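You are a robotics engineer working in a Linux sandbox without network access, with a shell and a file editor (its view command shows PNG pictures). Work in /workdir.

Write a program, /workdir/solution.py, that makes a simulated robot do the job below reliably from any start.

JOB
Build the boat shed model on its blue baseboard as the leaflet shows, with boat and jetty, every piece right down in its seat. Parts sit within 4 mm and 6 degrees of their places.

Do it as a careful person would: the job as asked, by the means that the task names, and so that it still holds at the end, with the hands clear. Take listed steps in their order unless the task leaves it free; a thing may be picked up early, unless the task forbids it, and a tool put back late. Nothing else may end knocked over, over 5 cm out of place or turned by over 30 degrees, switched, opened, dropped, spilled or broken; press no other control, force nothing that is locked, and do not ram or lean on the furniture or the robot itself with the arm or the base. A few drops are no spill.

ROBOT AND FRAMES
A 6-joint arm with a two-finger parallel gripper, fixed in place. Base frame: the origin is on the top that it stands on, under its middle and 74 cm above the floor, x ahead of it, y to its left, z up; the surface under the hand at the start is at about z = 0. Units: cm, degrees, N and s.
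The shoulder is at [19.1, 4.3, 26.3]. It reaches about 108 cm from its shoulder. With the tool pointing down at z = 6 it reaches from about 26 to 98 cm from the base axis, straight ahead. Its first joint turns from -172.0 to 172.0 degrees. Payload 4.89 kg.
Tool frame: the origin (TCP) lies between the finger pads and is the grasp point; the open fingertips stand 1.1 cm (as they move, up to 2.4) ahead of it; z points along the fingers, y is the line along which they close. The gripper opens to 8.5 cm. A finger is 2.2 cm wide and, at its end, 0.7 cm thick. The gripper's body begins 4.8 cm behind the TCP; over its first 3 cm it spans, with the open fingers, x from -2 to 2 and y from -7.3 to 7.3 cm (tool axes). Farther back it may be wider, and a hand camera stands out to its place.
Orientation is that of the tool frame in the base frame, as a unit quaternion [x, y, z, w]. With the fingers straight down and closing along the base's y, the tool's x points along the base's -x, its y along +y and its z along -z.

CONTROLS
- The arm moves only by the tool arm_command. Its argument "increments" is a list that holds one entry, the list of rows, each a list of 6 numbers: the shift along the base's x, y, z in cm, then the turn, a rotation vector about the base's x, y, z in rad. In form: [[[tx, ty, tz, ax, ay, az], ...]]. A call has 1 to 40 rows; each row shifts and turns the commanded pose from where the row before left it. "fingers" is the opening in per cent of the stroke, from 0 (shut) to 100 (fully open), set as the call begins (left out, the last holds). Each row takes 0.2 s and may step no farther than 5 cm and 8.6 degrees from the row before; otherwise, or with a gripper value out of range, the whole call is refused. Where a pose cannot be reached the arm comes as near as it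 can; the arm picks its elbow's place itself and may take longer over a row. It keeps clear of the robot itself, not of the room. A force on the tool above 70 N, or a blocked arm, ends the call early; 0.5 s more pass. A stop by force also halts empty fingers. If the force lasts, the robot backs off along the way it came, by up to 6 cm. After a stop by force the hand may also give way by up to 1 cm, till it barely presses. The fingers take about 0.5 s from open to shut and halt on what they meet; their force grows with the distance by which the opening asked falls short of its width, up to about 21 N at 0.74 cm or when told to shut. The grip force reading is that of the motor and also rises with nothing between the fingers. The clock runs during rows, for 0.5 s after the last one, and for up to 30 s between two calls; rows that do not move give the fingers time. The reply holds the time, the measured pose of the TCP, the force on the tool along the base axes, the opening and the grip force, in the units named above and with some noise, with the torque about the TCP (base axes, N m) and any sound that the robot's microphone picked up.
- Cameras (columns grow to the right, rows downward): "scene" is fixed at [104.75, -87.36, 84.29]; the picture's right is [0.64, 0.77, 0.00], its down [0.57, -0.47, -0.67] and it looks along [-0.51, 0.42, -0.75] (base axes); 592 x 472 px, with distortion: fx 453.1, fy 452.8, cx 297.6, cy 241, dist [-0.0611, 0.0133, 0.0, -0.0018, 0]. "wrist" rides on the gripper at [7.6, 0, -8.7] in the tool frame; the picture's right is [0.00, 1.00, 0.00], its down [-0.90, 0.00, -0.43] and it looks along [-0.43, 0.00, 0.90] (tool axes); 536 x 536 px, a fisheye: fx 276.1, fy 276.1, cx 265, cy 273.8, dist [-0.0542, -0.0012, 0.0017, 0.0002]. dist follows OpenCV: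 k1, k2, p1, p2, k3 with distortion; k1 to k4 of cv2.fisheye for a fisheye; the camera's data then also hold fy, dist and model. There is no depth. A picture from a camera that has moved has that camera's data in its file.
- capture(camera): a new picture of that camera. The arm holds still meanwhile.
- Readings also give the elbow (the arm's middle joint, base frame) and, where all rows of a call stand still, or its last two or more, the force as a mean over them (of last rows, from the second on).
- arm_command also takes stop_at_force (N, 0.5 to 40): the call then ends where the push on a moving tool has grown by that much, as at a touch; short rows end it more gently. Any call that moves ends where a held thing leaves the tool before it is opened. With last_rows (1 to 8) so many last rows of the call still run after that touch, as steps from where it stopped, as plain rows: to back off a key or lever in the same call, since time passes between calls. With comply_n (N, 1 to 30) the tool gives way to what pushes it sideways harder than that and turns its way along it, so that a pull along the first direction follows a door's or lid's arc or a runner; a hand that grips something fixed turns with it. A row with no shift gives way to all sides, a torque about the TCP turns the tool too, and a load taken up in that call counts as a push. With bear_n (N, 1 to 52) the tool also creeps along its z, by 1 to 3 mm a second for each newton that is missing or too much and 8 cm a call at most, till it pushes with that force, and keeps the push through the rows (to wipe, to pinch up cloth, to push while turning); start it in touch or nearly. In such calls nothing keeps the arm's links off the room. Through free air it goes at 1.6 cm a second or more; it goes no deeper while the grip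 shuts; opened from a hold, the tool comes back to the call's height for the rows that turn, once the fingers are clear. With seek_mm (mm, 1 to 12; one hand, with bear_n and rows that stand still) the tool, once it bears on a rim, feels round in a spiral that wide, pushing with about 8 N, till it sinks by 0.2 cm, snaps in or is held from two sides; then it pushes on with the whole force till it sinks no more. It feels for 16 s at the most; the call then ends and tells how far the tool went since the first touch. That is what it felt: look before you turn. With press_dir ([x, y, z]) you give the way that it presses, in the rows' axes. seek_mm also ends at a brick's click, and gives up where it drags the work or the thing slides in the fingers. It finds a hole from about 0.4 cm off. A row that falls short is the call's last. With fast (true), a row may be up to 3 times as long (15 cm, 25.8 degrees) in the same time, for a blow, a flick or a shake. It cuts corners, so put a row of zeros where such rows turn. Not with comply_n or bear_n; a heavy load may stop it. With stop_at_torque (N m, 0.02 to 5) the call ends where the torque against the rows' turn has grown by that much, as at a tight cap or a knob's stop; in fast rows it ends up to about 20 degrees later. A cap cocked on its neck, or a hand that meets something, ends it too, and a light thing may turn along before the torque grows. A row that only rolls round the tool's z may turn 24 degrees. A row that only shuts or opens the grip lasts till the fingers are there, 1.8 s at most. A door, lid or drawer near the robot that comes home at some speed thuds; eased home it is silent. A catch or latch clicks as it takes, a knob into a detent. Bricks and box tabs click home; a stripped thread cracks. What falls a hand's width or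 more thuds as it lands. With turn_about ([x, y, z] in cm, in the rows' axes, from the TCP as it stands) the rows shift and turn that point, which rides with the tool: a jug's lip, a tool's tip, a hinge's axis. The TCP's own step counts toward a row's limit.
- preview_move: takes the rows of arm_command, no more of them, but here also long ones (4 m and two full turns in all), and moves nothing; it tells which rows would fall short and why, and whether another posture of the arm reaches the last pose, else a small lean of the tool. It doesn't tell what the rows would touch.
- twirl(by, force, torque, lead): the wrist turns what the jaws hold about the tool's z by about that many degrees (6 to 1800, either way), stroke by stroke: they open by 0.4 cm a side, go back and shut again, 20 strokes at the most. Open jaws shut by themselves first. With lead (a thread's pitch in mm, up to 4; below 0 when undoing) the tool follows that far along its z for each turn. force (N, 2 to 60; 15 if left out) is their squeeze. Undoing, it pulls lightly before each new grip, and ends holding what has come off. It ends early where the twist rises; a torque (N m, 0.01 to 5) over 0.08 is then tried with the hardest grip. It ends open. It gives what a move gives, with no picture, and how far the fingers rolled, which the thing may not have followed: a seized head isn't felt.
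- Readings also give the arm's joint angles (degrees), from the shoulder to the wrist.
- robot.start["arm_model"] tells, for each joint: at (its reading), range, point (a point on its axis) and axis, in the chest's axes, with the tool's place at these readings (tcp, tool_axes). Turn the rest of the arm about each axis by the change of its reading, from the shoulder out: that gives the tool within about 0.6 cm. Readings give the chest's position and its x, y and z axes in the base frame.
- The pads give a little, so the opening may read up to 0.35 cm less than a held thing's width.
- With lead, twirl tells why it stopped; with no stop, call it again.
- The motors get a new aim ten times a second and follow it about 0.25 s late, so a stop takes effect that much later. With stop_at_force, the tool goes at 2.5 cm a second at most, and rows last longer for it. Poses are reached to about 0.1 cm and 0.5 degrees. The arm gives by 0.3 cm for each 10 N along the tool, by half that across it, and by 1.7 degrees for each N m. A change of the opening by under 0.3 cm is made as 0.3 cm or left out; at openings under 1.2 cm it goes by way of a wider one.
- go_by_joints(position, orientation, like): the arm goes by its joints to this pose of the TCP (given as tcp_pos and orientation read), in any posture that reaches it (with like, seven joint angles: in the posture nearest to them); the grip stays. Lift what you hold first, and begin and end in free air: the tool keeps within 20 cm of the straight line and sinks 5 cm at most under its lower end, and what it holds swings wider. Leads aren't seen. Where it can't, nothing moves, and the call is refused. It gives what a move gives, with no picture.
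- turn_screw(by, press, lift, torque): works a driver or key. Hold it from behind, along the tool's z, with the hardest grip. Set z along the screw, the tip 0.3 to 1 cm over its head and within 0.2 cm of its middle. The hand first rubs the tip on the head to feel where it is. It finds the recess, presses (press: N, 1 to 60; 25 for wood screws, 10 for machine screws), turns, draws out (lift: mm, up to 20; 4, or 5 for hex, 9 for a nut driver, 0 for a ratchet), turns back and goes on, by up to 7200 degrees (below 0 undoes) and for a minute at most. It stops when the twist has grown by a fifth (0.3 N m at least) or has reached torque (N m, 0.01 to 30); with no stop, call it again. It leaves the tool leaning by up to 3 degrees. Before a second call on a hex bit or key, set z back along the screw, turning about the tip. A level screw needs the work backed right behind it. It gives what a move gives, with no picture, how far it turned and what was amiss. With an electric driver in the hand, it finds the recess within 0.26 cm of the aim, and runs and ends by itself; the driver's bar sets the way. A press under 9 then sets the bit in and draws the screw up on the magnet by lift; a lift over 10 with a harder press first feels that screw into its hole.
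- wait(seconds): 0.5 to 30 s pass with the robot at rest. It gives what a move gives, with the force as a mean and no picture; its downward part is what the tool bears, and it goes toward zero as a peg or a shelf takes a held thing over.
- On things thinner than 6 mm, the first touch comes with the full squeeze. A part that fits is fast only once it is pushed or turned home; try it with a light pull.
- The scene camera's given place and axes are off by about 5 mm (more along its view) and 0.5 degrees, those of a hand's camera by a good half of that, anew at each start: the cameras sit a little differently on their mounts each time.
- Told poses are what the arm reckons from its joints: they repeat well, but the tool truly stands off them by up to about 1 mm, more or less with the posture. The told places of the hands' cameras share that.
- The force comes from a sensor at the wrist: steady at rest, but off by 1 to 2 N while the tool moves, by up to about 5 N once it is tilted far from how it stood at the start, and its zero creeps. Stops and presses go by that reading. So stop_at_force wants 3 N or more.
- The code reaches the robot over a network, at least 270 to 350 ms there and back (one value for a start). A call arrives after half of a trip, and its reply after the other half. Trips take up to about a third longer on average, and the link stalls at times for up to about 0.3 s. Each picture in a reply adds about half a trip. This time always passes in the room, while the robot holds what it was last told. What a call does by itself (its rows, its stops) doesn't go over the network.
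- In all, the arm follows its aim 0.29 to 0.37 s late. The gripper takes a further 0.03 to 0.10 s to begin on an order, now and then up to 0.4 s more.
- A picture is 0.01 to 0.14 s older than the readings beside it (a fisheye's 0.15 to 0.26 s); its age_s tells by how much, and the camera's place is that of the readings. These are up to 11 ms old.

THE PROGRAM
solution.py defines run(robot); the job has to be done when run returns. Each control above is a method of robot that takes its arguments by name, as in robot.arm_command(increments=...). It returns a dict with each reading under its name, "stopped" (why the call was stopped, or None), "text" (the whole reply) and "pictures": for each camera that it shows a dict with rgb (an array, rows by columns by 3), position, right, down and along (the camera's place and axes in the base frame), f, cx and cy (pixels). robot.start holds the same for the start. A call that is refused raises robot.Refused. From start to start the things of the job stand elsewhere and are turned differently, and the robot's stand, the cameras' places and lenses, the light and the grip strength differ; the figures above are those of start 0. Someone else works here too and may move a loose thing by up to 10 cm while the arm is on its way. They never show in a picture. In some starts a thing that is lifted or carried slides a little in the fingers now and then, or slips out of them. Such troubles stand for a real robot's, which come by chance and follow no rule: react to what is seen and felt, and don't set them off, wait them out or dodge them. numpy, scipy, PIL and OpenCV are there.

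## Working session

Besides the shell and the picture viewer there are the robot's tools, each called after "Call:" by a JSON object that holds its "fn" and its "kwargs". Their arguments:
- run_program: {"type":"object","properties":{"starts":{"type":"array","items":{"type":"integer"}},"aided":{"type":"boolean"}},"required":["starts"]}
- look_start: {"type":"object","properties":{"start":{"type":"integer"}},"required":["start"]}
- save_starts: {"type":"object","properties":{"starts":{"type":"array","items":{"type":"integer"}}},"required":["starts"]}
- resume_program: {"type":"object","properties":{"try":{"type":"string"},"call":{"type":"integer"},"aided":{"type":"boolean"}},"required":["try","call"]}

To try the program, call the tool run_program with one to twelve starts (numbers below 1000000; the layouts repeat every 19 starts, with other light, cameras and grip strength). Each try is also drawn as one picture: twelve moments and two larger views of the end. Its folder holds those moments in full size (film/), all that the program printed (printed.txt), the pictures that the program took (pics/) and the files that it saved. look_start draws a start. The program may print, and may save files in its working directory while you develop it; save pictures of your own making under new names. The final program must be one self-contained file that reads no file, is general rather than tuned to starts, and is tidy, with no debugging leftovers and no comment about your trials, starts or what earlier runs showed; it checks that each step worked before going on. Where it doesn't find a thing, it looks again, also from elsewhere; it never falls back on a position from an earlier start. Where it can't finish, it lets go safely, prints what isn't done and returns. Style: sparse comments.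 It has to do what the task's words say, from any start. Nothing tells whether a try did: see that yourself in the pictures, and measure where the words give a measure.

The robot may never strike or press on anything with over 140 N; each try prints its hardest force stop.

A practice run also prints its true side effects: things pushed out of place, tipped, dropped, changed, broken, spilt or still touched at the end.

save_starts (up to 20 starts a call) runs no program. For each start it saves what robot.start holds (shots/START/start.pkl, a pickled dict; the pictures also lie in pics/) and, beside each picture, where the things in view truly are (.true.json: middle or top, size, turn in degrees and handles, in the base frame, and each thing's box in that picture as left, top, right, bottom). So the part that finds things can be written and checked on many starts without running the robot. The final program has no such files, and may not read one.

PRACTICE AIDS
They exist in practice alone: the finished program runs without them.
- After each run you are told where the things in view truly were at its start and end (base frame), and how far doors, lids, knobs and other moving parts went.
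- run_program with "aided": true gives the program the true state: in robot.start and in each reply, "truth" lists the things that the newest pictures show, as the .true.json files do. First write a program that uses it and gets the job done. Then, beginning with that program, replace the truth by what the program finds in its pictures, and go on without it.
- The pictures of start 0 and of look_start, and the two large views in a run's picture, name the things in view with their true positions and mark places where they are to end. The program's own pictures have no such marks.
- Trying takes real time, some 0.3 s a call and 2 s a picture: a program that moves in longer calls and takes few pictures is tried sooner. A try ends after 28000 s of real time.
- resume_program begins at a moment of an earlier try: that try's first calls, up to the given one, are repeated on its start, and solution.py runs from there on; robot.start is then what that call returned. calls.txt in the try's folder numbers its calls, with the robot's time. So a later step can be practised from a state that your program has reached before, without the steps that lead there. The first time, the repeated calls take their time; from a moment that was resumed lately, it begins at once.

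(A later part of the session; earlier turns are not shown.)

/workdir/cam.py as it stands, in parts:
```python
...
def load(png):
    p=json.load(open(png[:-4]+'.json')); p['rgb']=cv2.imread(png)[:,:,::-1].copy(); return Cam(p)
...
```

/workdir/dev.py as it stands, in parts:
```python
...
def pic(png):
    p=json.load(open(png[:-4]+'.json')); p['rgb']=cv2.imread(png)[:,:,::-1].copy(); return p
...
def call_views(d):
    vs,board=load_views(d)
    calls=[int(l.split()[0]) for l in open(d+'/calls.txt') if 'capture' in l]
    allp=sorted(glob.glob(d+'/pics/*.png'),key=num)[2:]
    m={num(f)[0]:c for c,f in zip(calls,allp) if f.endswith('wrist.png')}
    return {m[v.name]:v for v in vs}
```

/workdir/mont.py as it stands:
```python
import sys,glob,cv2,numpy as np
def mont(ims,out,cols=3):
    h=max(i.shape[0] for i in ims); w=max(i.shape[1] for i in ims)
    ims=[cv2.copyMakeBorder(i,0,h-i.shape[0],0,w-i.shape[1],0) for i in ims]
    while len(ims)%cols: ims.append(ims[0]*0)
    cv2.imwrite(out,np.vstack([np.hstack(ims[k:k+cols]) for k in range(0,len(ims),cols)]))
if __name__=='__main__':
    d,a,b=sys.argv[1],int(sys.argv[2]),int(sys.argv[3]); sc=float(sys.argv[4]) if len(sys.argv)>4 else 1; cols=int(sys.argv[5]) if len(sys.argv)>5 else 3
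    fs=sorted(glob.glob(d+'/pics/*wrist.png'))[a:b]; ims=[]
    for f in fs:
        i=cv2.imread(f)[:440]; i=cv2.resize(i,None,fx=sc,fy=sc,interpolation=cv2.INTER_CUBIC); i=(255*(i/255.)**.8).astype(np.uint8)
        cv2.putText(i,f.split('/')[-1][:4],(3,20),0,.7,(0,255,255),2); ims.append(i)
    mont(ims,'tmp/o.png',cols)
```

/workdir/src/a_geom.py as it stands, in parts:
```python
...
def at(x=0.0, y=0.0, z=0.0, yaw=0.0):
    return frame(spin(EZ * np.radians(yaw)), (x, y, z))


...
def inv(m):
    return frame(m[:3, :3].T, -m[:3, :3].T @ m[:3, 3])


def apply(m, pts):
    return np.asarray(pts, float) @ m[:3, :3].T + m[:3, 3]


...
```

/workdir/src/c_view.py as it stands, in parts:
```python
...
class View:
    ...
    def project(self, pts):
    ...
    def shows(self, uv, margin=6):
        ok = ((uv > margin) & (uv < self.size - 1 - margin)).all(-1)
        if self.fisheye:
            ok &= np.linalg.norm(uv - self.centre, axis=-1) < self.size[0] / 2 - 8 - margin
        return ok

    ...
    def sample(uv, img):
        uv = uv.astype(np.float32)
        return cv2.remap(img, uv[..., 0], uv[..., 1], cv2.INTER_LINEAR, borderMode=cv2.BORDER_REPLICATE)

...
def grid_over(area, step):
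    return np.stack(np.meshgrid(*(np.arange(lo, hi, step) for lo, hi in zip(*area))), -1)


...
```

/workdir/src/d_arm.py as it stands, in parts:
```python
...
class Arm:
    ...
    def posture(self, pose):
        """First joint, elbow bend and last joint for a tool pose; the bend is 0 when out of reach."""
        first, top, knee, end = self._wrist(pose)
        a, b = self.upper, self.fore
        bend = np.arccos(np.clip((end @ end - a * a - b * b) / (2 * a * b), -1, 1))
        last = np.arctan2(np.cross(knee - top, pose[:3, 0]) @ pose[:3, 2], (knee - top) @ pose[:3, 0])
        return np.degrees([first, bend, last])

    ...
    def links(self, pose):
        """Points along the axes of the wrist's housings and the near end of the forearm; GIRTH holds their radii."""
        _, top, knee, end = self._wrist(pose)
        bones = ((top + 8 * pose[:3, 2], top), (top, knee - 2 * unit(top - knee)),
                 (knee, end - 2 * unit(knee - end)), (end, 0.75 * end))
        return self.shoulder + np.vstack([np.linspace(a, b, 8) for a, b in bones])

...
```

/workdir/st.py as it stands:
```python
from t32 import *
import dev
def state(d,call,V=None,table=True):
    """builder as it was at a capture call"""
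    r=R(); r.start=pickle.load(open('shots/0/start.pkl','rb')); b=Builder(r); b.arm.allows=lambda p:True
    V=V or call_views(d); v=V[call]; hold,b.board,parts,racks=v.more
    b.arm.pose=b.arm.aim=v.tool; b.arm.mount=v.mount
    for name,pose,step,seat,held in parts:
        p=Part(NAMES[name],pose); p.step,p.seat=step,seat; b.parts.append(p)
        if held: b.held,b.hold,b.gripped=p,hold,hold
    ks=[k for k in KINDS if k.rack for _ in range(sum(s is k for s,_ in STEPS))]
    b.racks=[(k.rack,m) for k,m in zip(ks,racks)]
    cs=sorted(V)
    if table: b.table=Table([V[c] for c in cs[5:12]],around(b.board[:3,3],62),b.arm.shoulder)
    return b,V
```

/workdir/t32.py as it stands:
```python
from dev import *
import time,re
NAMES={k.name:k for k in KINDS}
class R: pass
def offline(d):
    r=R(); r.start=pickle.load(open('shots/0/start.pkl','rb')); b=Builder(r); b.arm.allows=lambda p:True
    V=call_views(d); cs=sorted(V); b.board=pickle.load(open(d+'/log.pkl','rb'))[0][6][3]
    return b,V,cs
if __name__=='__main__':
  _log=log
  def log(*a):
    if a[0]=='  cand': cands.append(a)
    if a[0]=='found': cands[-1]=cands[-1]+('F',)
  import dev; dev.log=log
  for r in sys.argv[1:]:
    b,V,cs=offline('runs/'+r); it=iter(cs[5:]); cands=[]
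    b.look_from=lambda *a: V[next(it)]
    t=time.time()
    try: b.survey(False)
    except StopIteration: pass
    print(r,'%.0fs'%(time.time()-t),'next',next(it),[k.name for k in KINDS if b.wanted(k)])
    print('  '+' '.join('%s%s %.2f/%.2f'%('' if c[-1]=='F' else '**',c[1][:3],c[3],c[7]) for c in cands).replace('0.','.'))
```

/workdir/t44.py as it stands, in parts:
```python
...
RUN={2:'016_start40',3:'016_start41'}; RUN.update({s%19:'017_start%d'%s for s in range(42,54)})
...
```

```bash
cd /workdir && ls runs/022_start75 runs/022_start75/pics | head -30; python3 - <<'E'
import json,glob
for k in range(19):
    t=json.load(open(f'shots/{k}/pics/000_scene.true.json'))
    t=t if isinstance(t,list) else t.get('things',t)
    print(k,[(x['name'],[round(c) for c in x['centre']]) for x in t if 'model' not in x['name'] or 'jetty' in x['name']])
E
cat > t51.py <<'E'
from st import *
d='runs/022_start75'; V=call_views(d); cs=sorted(V)
p=pic(sorted(glob.glob(d+'/pics/*scene.png'),key=num)[0]); S=View(p)
b,_=state(d,49,V)
tool=at(22.62,-76.23,-0.1,-90)@inv(b.hold)
im=cv2.resize(S.img[:,:,::-1].astype(np.uint8),None,fx=2,fy=2)
L=b.arm.links(tool); print(L[[0,8,16,24,31]],b.arm.posture(tool))
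for u in S.project(L): cv2.circle(im,tuple((u*2).astype(int)),3,(0,0,255),-1)
for s in b.table.spots: cv2.circle(im,tuple((S.project(np.r_[s,0])*2).astype(int)),4,(255,0,0),-1)
sp=b.table.space; m=cv2.applyColorMap(np.clip(sp*25,0,255).astype(np.uint8),cv2.COLORMAP_JET)
m=cv2.resize(m,None,fx=3.5,fy=3.5)
for q in L: cv2.circle(m,tuple(((q[:2]-b.table.origin)*7).astype(int)),3,(255,255,255),-1)
for s in b.table.spots: cv2.circle(m,tuple(((s-b.table.origin)*7).astype(int)),4,(0,0,0),-1)
mont([im,m[::-1]],'tmp/a.png',2)
E
OMP_NUM_THREADS=1 python3 t51.py
```

```text
runs/022_start75:
calls.txt
film
film.png
log.pkl
log.txt
pics
printed.txt
solution.py

runs/022_start75/pics:
000_scene.json
000_scene.png
000_wrist.json
000_wrist.png
001_scene.json
001_scene.png
005_wrist.json
005_wrist.png
009_wrist.json
009_wrist.png
013_wrist.json
013_wrist.png
017_wrist.json
017_wrist.png
021_wrist.json
021_wrist.png
025_wrist.json
025_wrist.png
029_wrist.json
0 [('boat shed baseboard', [36, -51, 2]), ('model jetty', [69, -74, 2])]
1 [('boat shed baseboard', [35, -51, 2]), ('model jetty', [70, -82, 2])]
2 [('boat shed baseboard', [33, -49, 2]), ('model jetty', [71, -73, 2])]
3 [('boat shed baseboard', [32, -49, 2]), ('model jetty', [79, -72, 2])]
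4 [('boat shed baseboard', [35, -51, 2]), ('model jetty', [81, -69, 2])]
5 [('boat shed baseboard', [32, -48, 2]), ('model jetty', [77, -65, 2])]
6 [('boat shed baseboard', [38, -51, 2]), ('model jetty', [70, -72, 2])]
7 [('boat shed baseboard', [34, -50, 2]), ('model jetty', [79, -74, 2])]
8 [('boat shed baseboard', [35, -50, 2]), ('model jetty', [73, -68, 2])]
9 [('boat shed baseboard', [35, -50, 2]), ('model jetty', [76, -71, 2])]
10 [('boat shed baseboard', [35, -48, 2]), ('model jetty', [72, -70, 2])]
11 [('boat shed baseboard', [32, -49, 2]), ('model jetty', [76, -75, 2])]
12 [('boat shed baseboard', [37, -51, 2]), ('model jetty', [80, -75, 2])]
13 [('boat shed baseboard', [39, -51, 2]), ('model jetty', [74, -69, 2])]
14 [('boat shed baseboard', [39, -50, 2]), ('model jetty', [74, -76, 2])]
15 [('boat shed baseboard', [32, -50, 2]), ('model jetty', [78, -70, 2])]
16 [('boat shed baseboard', [34, -50, 2]), ('model jetty', [72, -68, 2])]
17 [('boat shed baseboard', [35, -49, 2]), ('model jetty', [69, -78, 2])]
18 [('boat shed baseboard', [35, -51, 2]), ('model jetty', [68, -74, 2])]
[[ 22.62  -81.616  19.937]
 [ 22.62  -84.094  27.544]
 [ 22.257 -74.596  30.639]
 [  8.862 -75.108  30.639]
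 [  8.144 -56.331  29.549]] [-87.81   45.72    2.082]
```

View /workdir/tmp/a.png

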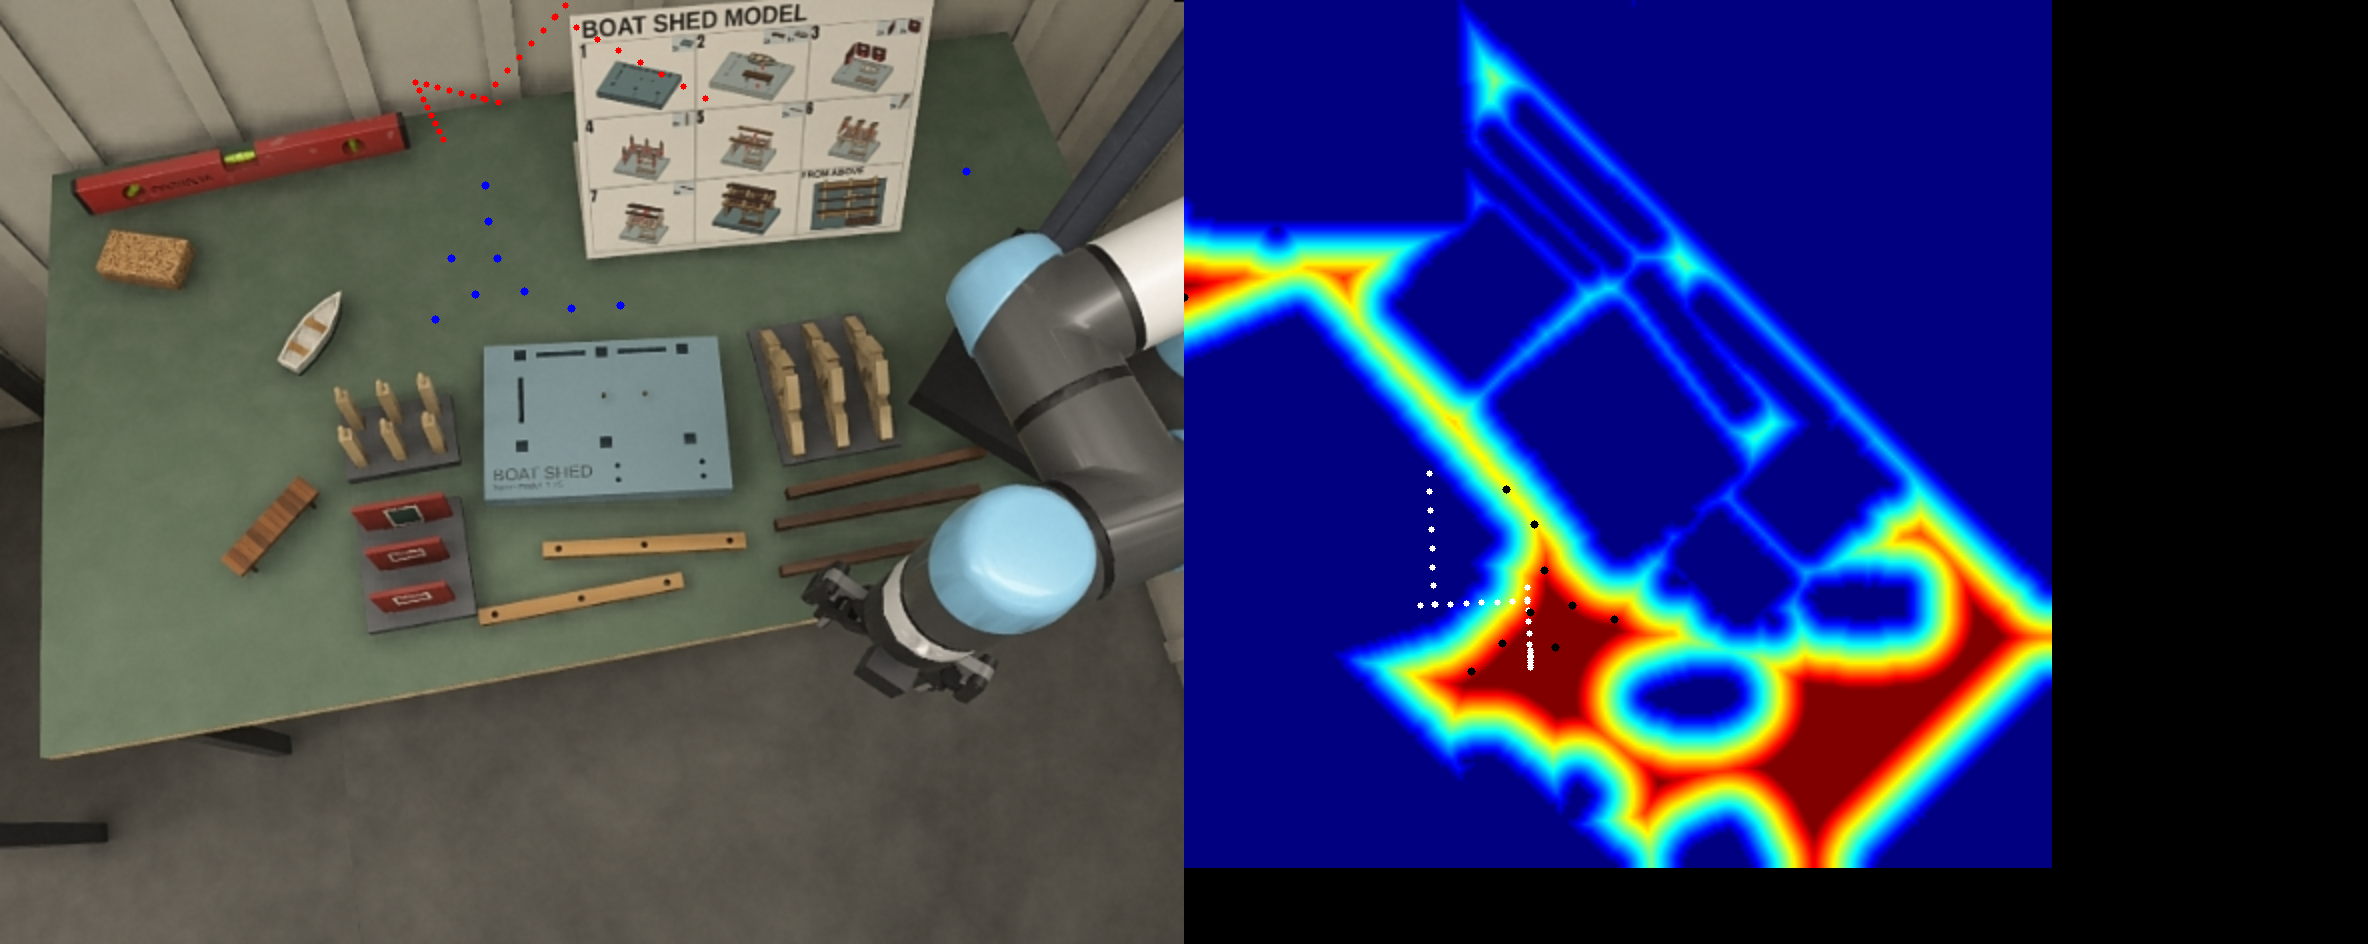

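```bash
cd /workdir && grep -a LEANT runs/*/log.txt | cut -c1-140 | head -20; python3 mont.py runs/022_start75 1 13 0.8 4
```

```text
runs/022_start75/log.txt: 188 #51 TROUBLE LEANT the forearm leant on something, up to 12 N
runs/022_start75/log.txt: 190 #52 TROUBLE LEANT the forearm leant on something, up to 10 N
runs/022_start75/log.txt: 193 #53 TROUBLE LEANT the forearm leant on something, up to 10 N
```

View /workdir/tmp/o.png

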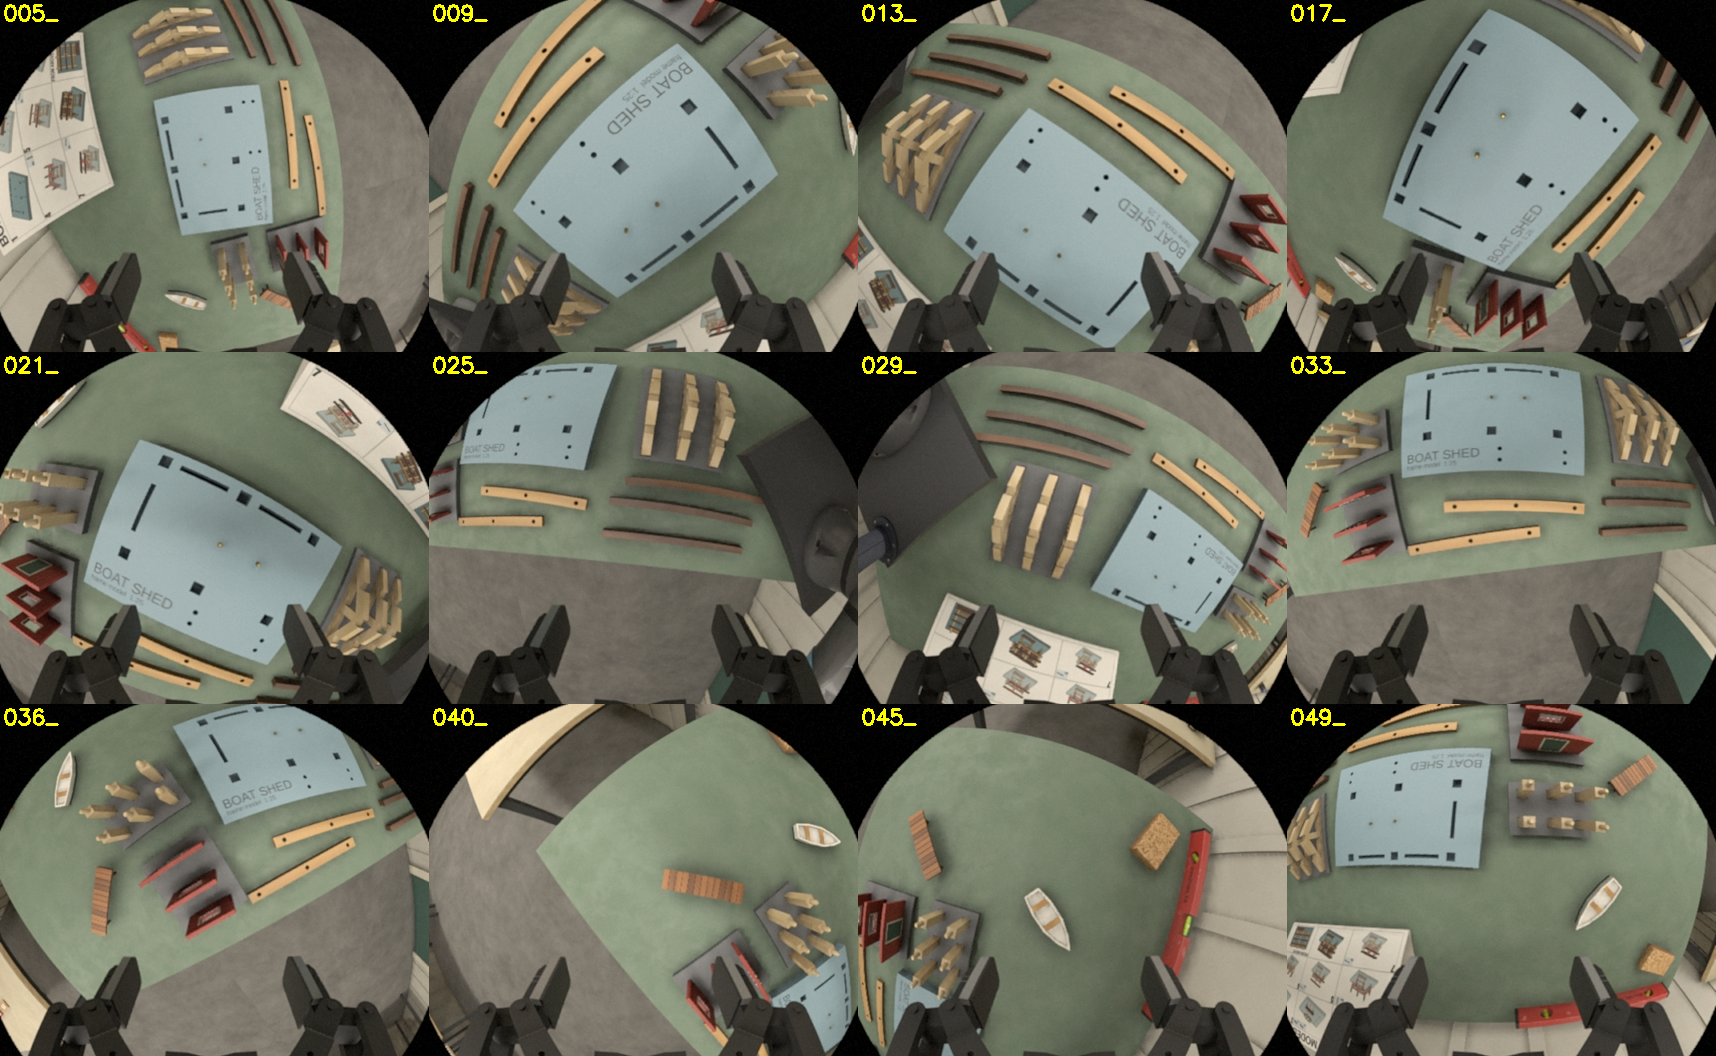

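```bash
cd /workdir && cat > t52.py <<'E'
from st import *
from scipy.optimize import least_squares
S=View(pic('shots/0/pics/000_scene.png'))
uv=np.array([(135,208),(202,121),(138,44),(62,121)])
def corners(p):
    x,y,yaw,w,l,t,z=p; t=np.radians(t)
    return apply(at(x,y,z,yaw),[(-w/2,0,0),(w/2,0,0),(w/2,l*np.cos(t),l*np.sin(t)),(-w/2,l*np.cos(t),l*np.sin(t))])
r=least_squares(lambda p:np.r_[(S.project(corners(p))-uv).ravel(),(p[6]-.3)*3],[10,-55,135,35,30,60,0]); print(r.x,r.fun,corners(r.x))
ims=[]
for k in range(19):
    v=View(pic(f'shots/{k}/pics/000_scene.png')); im=v.img[:,:,::-1].astype(np.uint8).copy()
    cv2.polylines(im,[v.project(corners(r.x)).astype(np.int32)],True,(0,0,255),1); ims.append(cv2.resize(im,None,fx=.68,fy=.68,interpolation=cv2.INTER_AREA))
mont(ims,'tmp/a.png',5)
E
OMP_NUM_THREADS=1 python3 t52.py
```

```text
[ -2.255 -47.97  126.276  41.512  28.32   60.739   0.3  ] [ 3.294 -1.194 -3.738  0.708  3.697  0.203 -3.175  0.379  0.   ] [[ 10.026 -64.703   0.3  ]
 [-14.536 -31.237   0.3  ]
 [-25.696 -39.427  25.006]
 [ -1.134 -72.893  25.006]]
```

View /workdir/tmp/a.png

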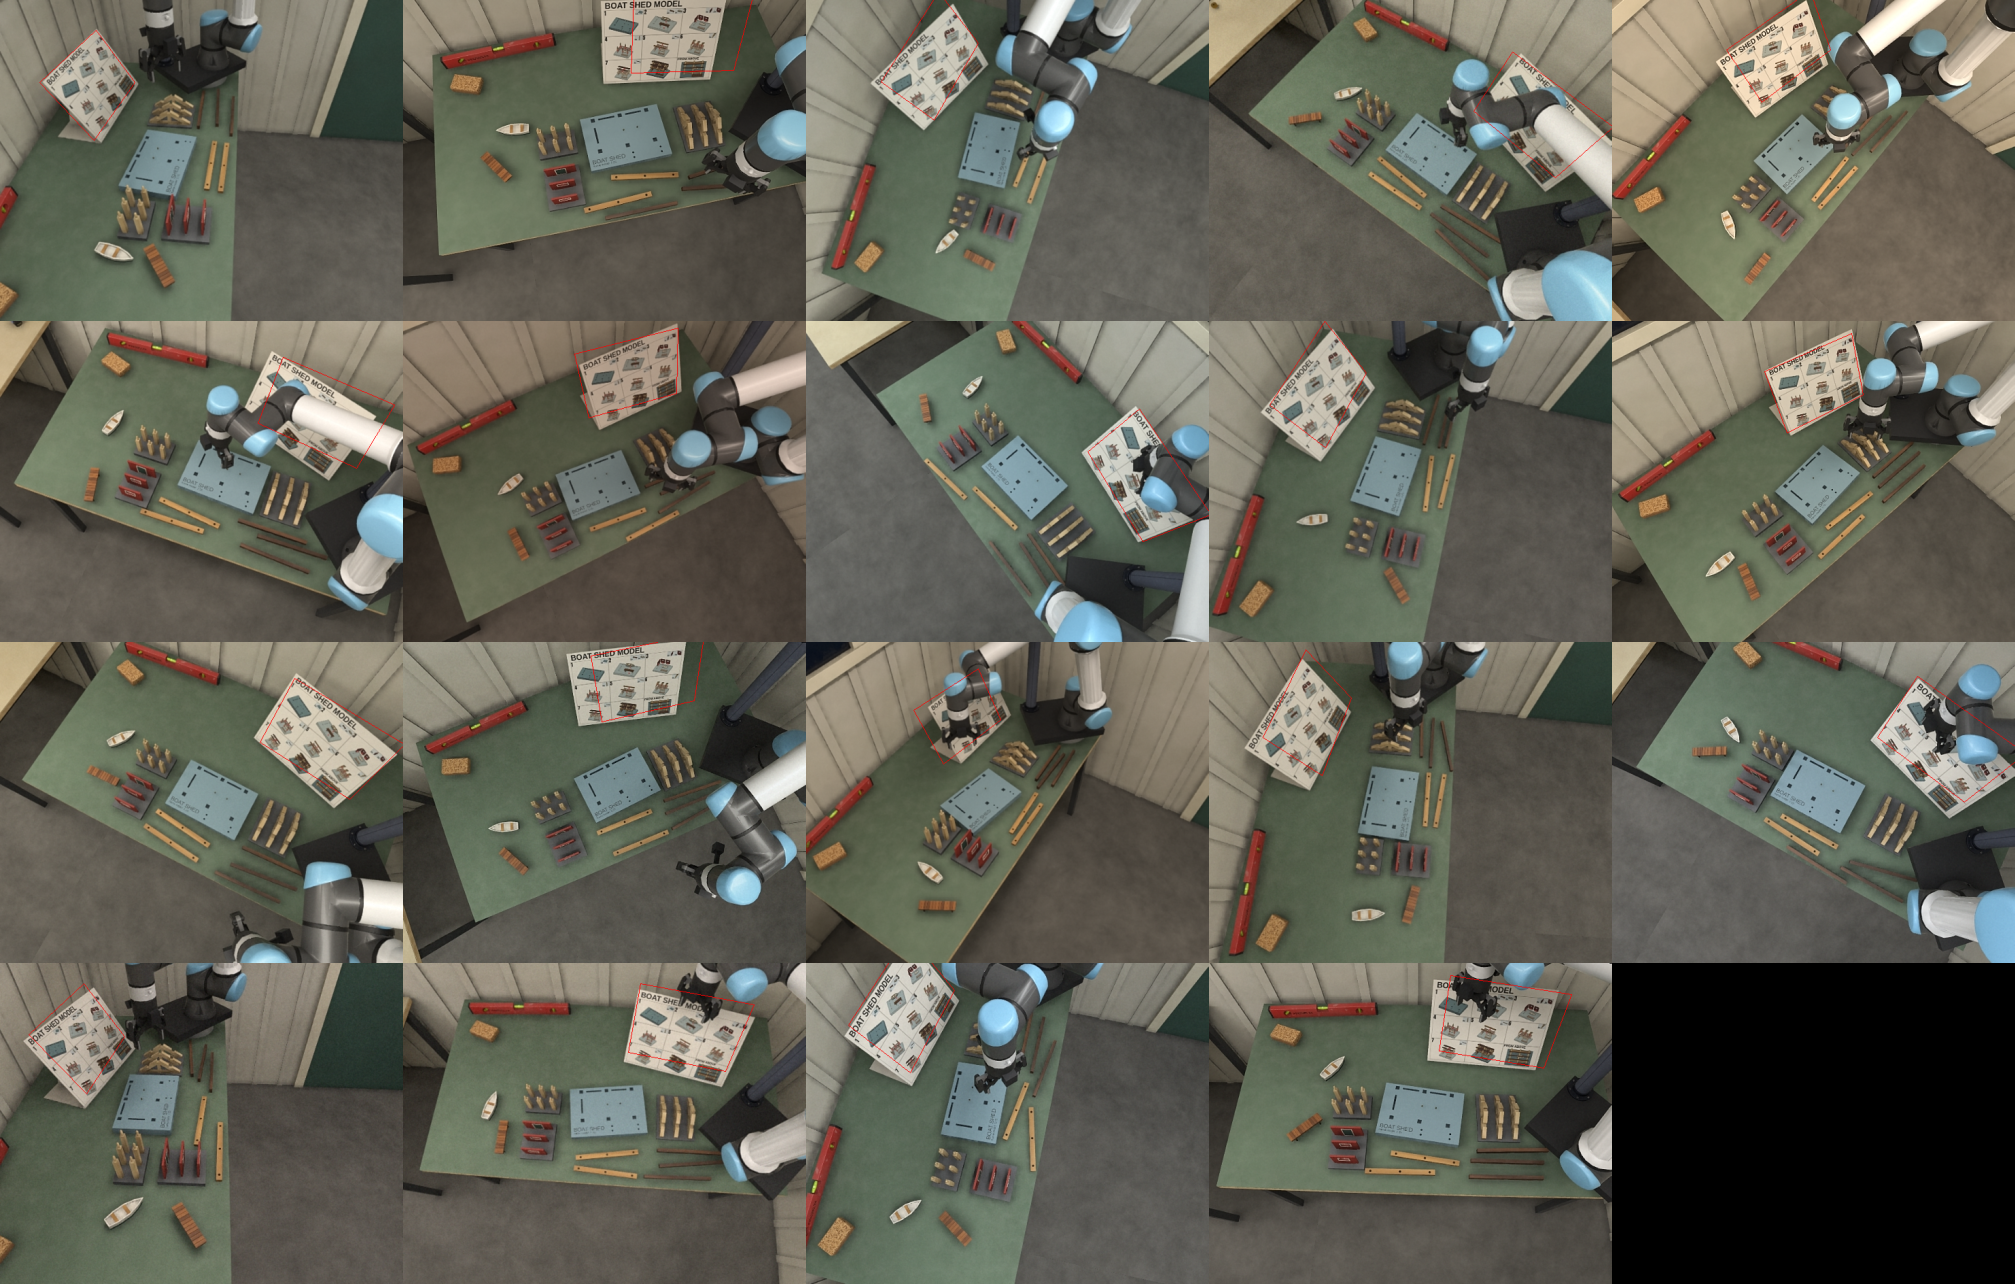

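```bash
cd /workdir && python3 - <<'E'
import cv2,numpy as np
from mont import mont
ims=[]
for k,(x,y) in {0:(40,20),2:(80,0),6:(230,0),10:(360,30)}.items():
    im=cv2.imread(f'shots/{k}/pics/000_scene.png')[y:y+220,x:x+220]; im=cv2.resize(im,None,fx=4,fy=4,interpolation=cv2.INTER_CUBIC)
    for a in range(0,220,20):
        for b in range(0,220,20): cv2.circle(im,(a*4+2,b*4+2),2,(0,0,255),-1)
        cv2.putText(im,str(x+a),(a*4,12),0,.45,(0,255,255),1); cv2.putText(im,str(y+a),(0,a*4+5),0,.45,(0,255,255),1)
    ims.append(im)
mont(ims,'tmp/a.png',2)
E
```

```text
(no output)
```

View /workdir/tmp/a.png

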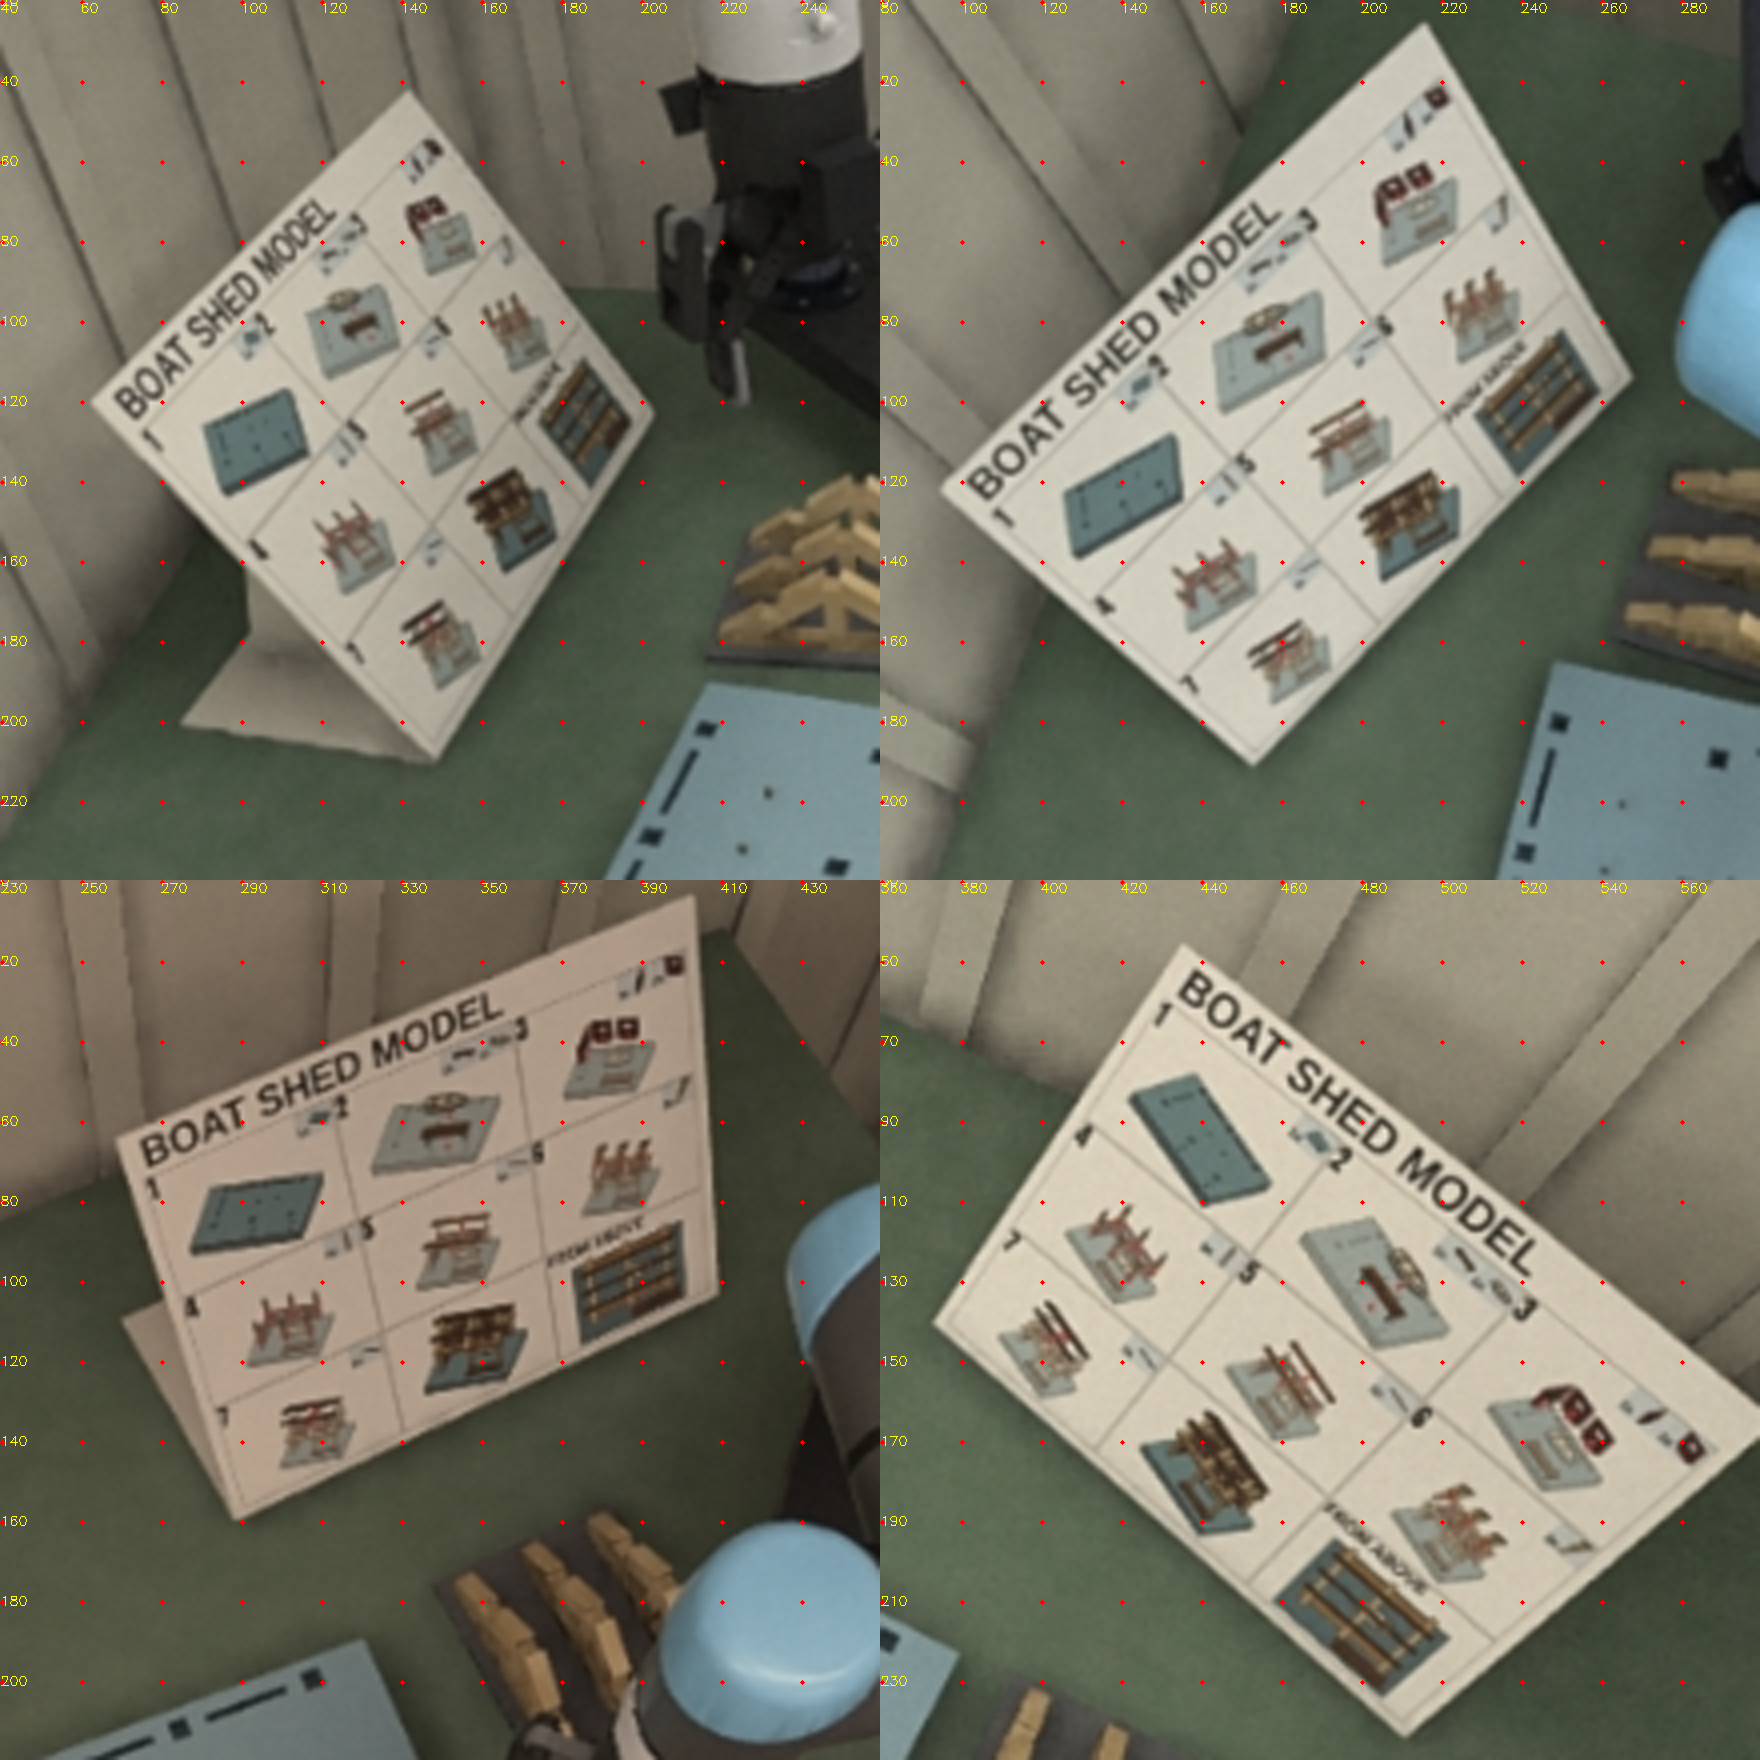

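```bash
cd /workdir && cat > t52.py <<'E'
from st import *
from t44 import RUN
from scipy.optimize import least_squares
def corners(p):
    x,y,yaw,w,l,t,z=p; t=np.radians(t)
    return apply(at(x,y,z,yaw),[(-w/2,0,0),(w/2,0,0),(w/2,l*np.cos(t),l*np.sin(t)),(-w/2,l*np.cos(t),l*np.sin(t))])
for k,uv in {0:[(148.5,210),(203,123),(141.5,42),(62,120)],2:[(173,191),(268,94),(216,5),(94.5,122)],6:[(288.3,159.8),(409,103.5),(403,3.3),(258.3,64)]}.items():
    S=View(pic(f'shots/{k}/pics/000_scene.png'))
    r=least_squares(lambda p:np.r_[(S.project(corners(p))-uv).ravel(),(p[6]-.3)*3],[10,-55,135,35,30,60,0]); print(r.x,np.abs(r.fun).max())
ims=[]
for k in range(19):
    S=View(pic(f'shots/{k}/pics/000_scene.png')); area=(np.array([-50,-140.]),np.array([120,30.]))
    g=grid_over(area,.5); uv=S.project(np.dstack([g,0*g[...,0]])); im=S.sample(uv,S.img)[...,::-1].astype(np.uint8)*S.shows(uv,1)[...,None]
    im=np.ascontiguousarray(im)
    for x in range(-40,120,20):
        for y in range(-140,30,20): cv2.circle(im,((x+50)*2,(y+140)*2),1,(0,0,255) if x and y else (0,255,255),-1)
    ims.append(im[::-1])
mont(ims,'tmp/a.png',5)
E
OMP_NUM_THREADS=1 python3 t52.py
```

```text
[  0.039 -46.794 128.097  41.527  29.951  59.842   0.3  ] 0.21038797965232447
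[  4.572 -51.193 111.321  41.948  29.99   59.705   0.3  ] 0.07083788055928153
[ -1.123 -43.986 136.225  42.027  30.059  59.946   0.3  ] 0.065987794951468
```

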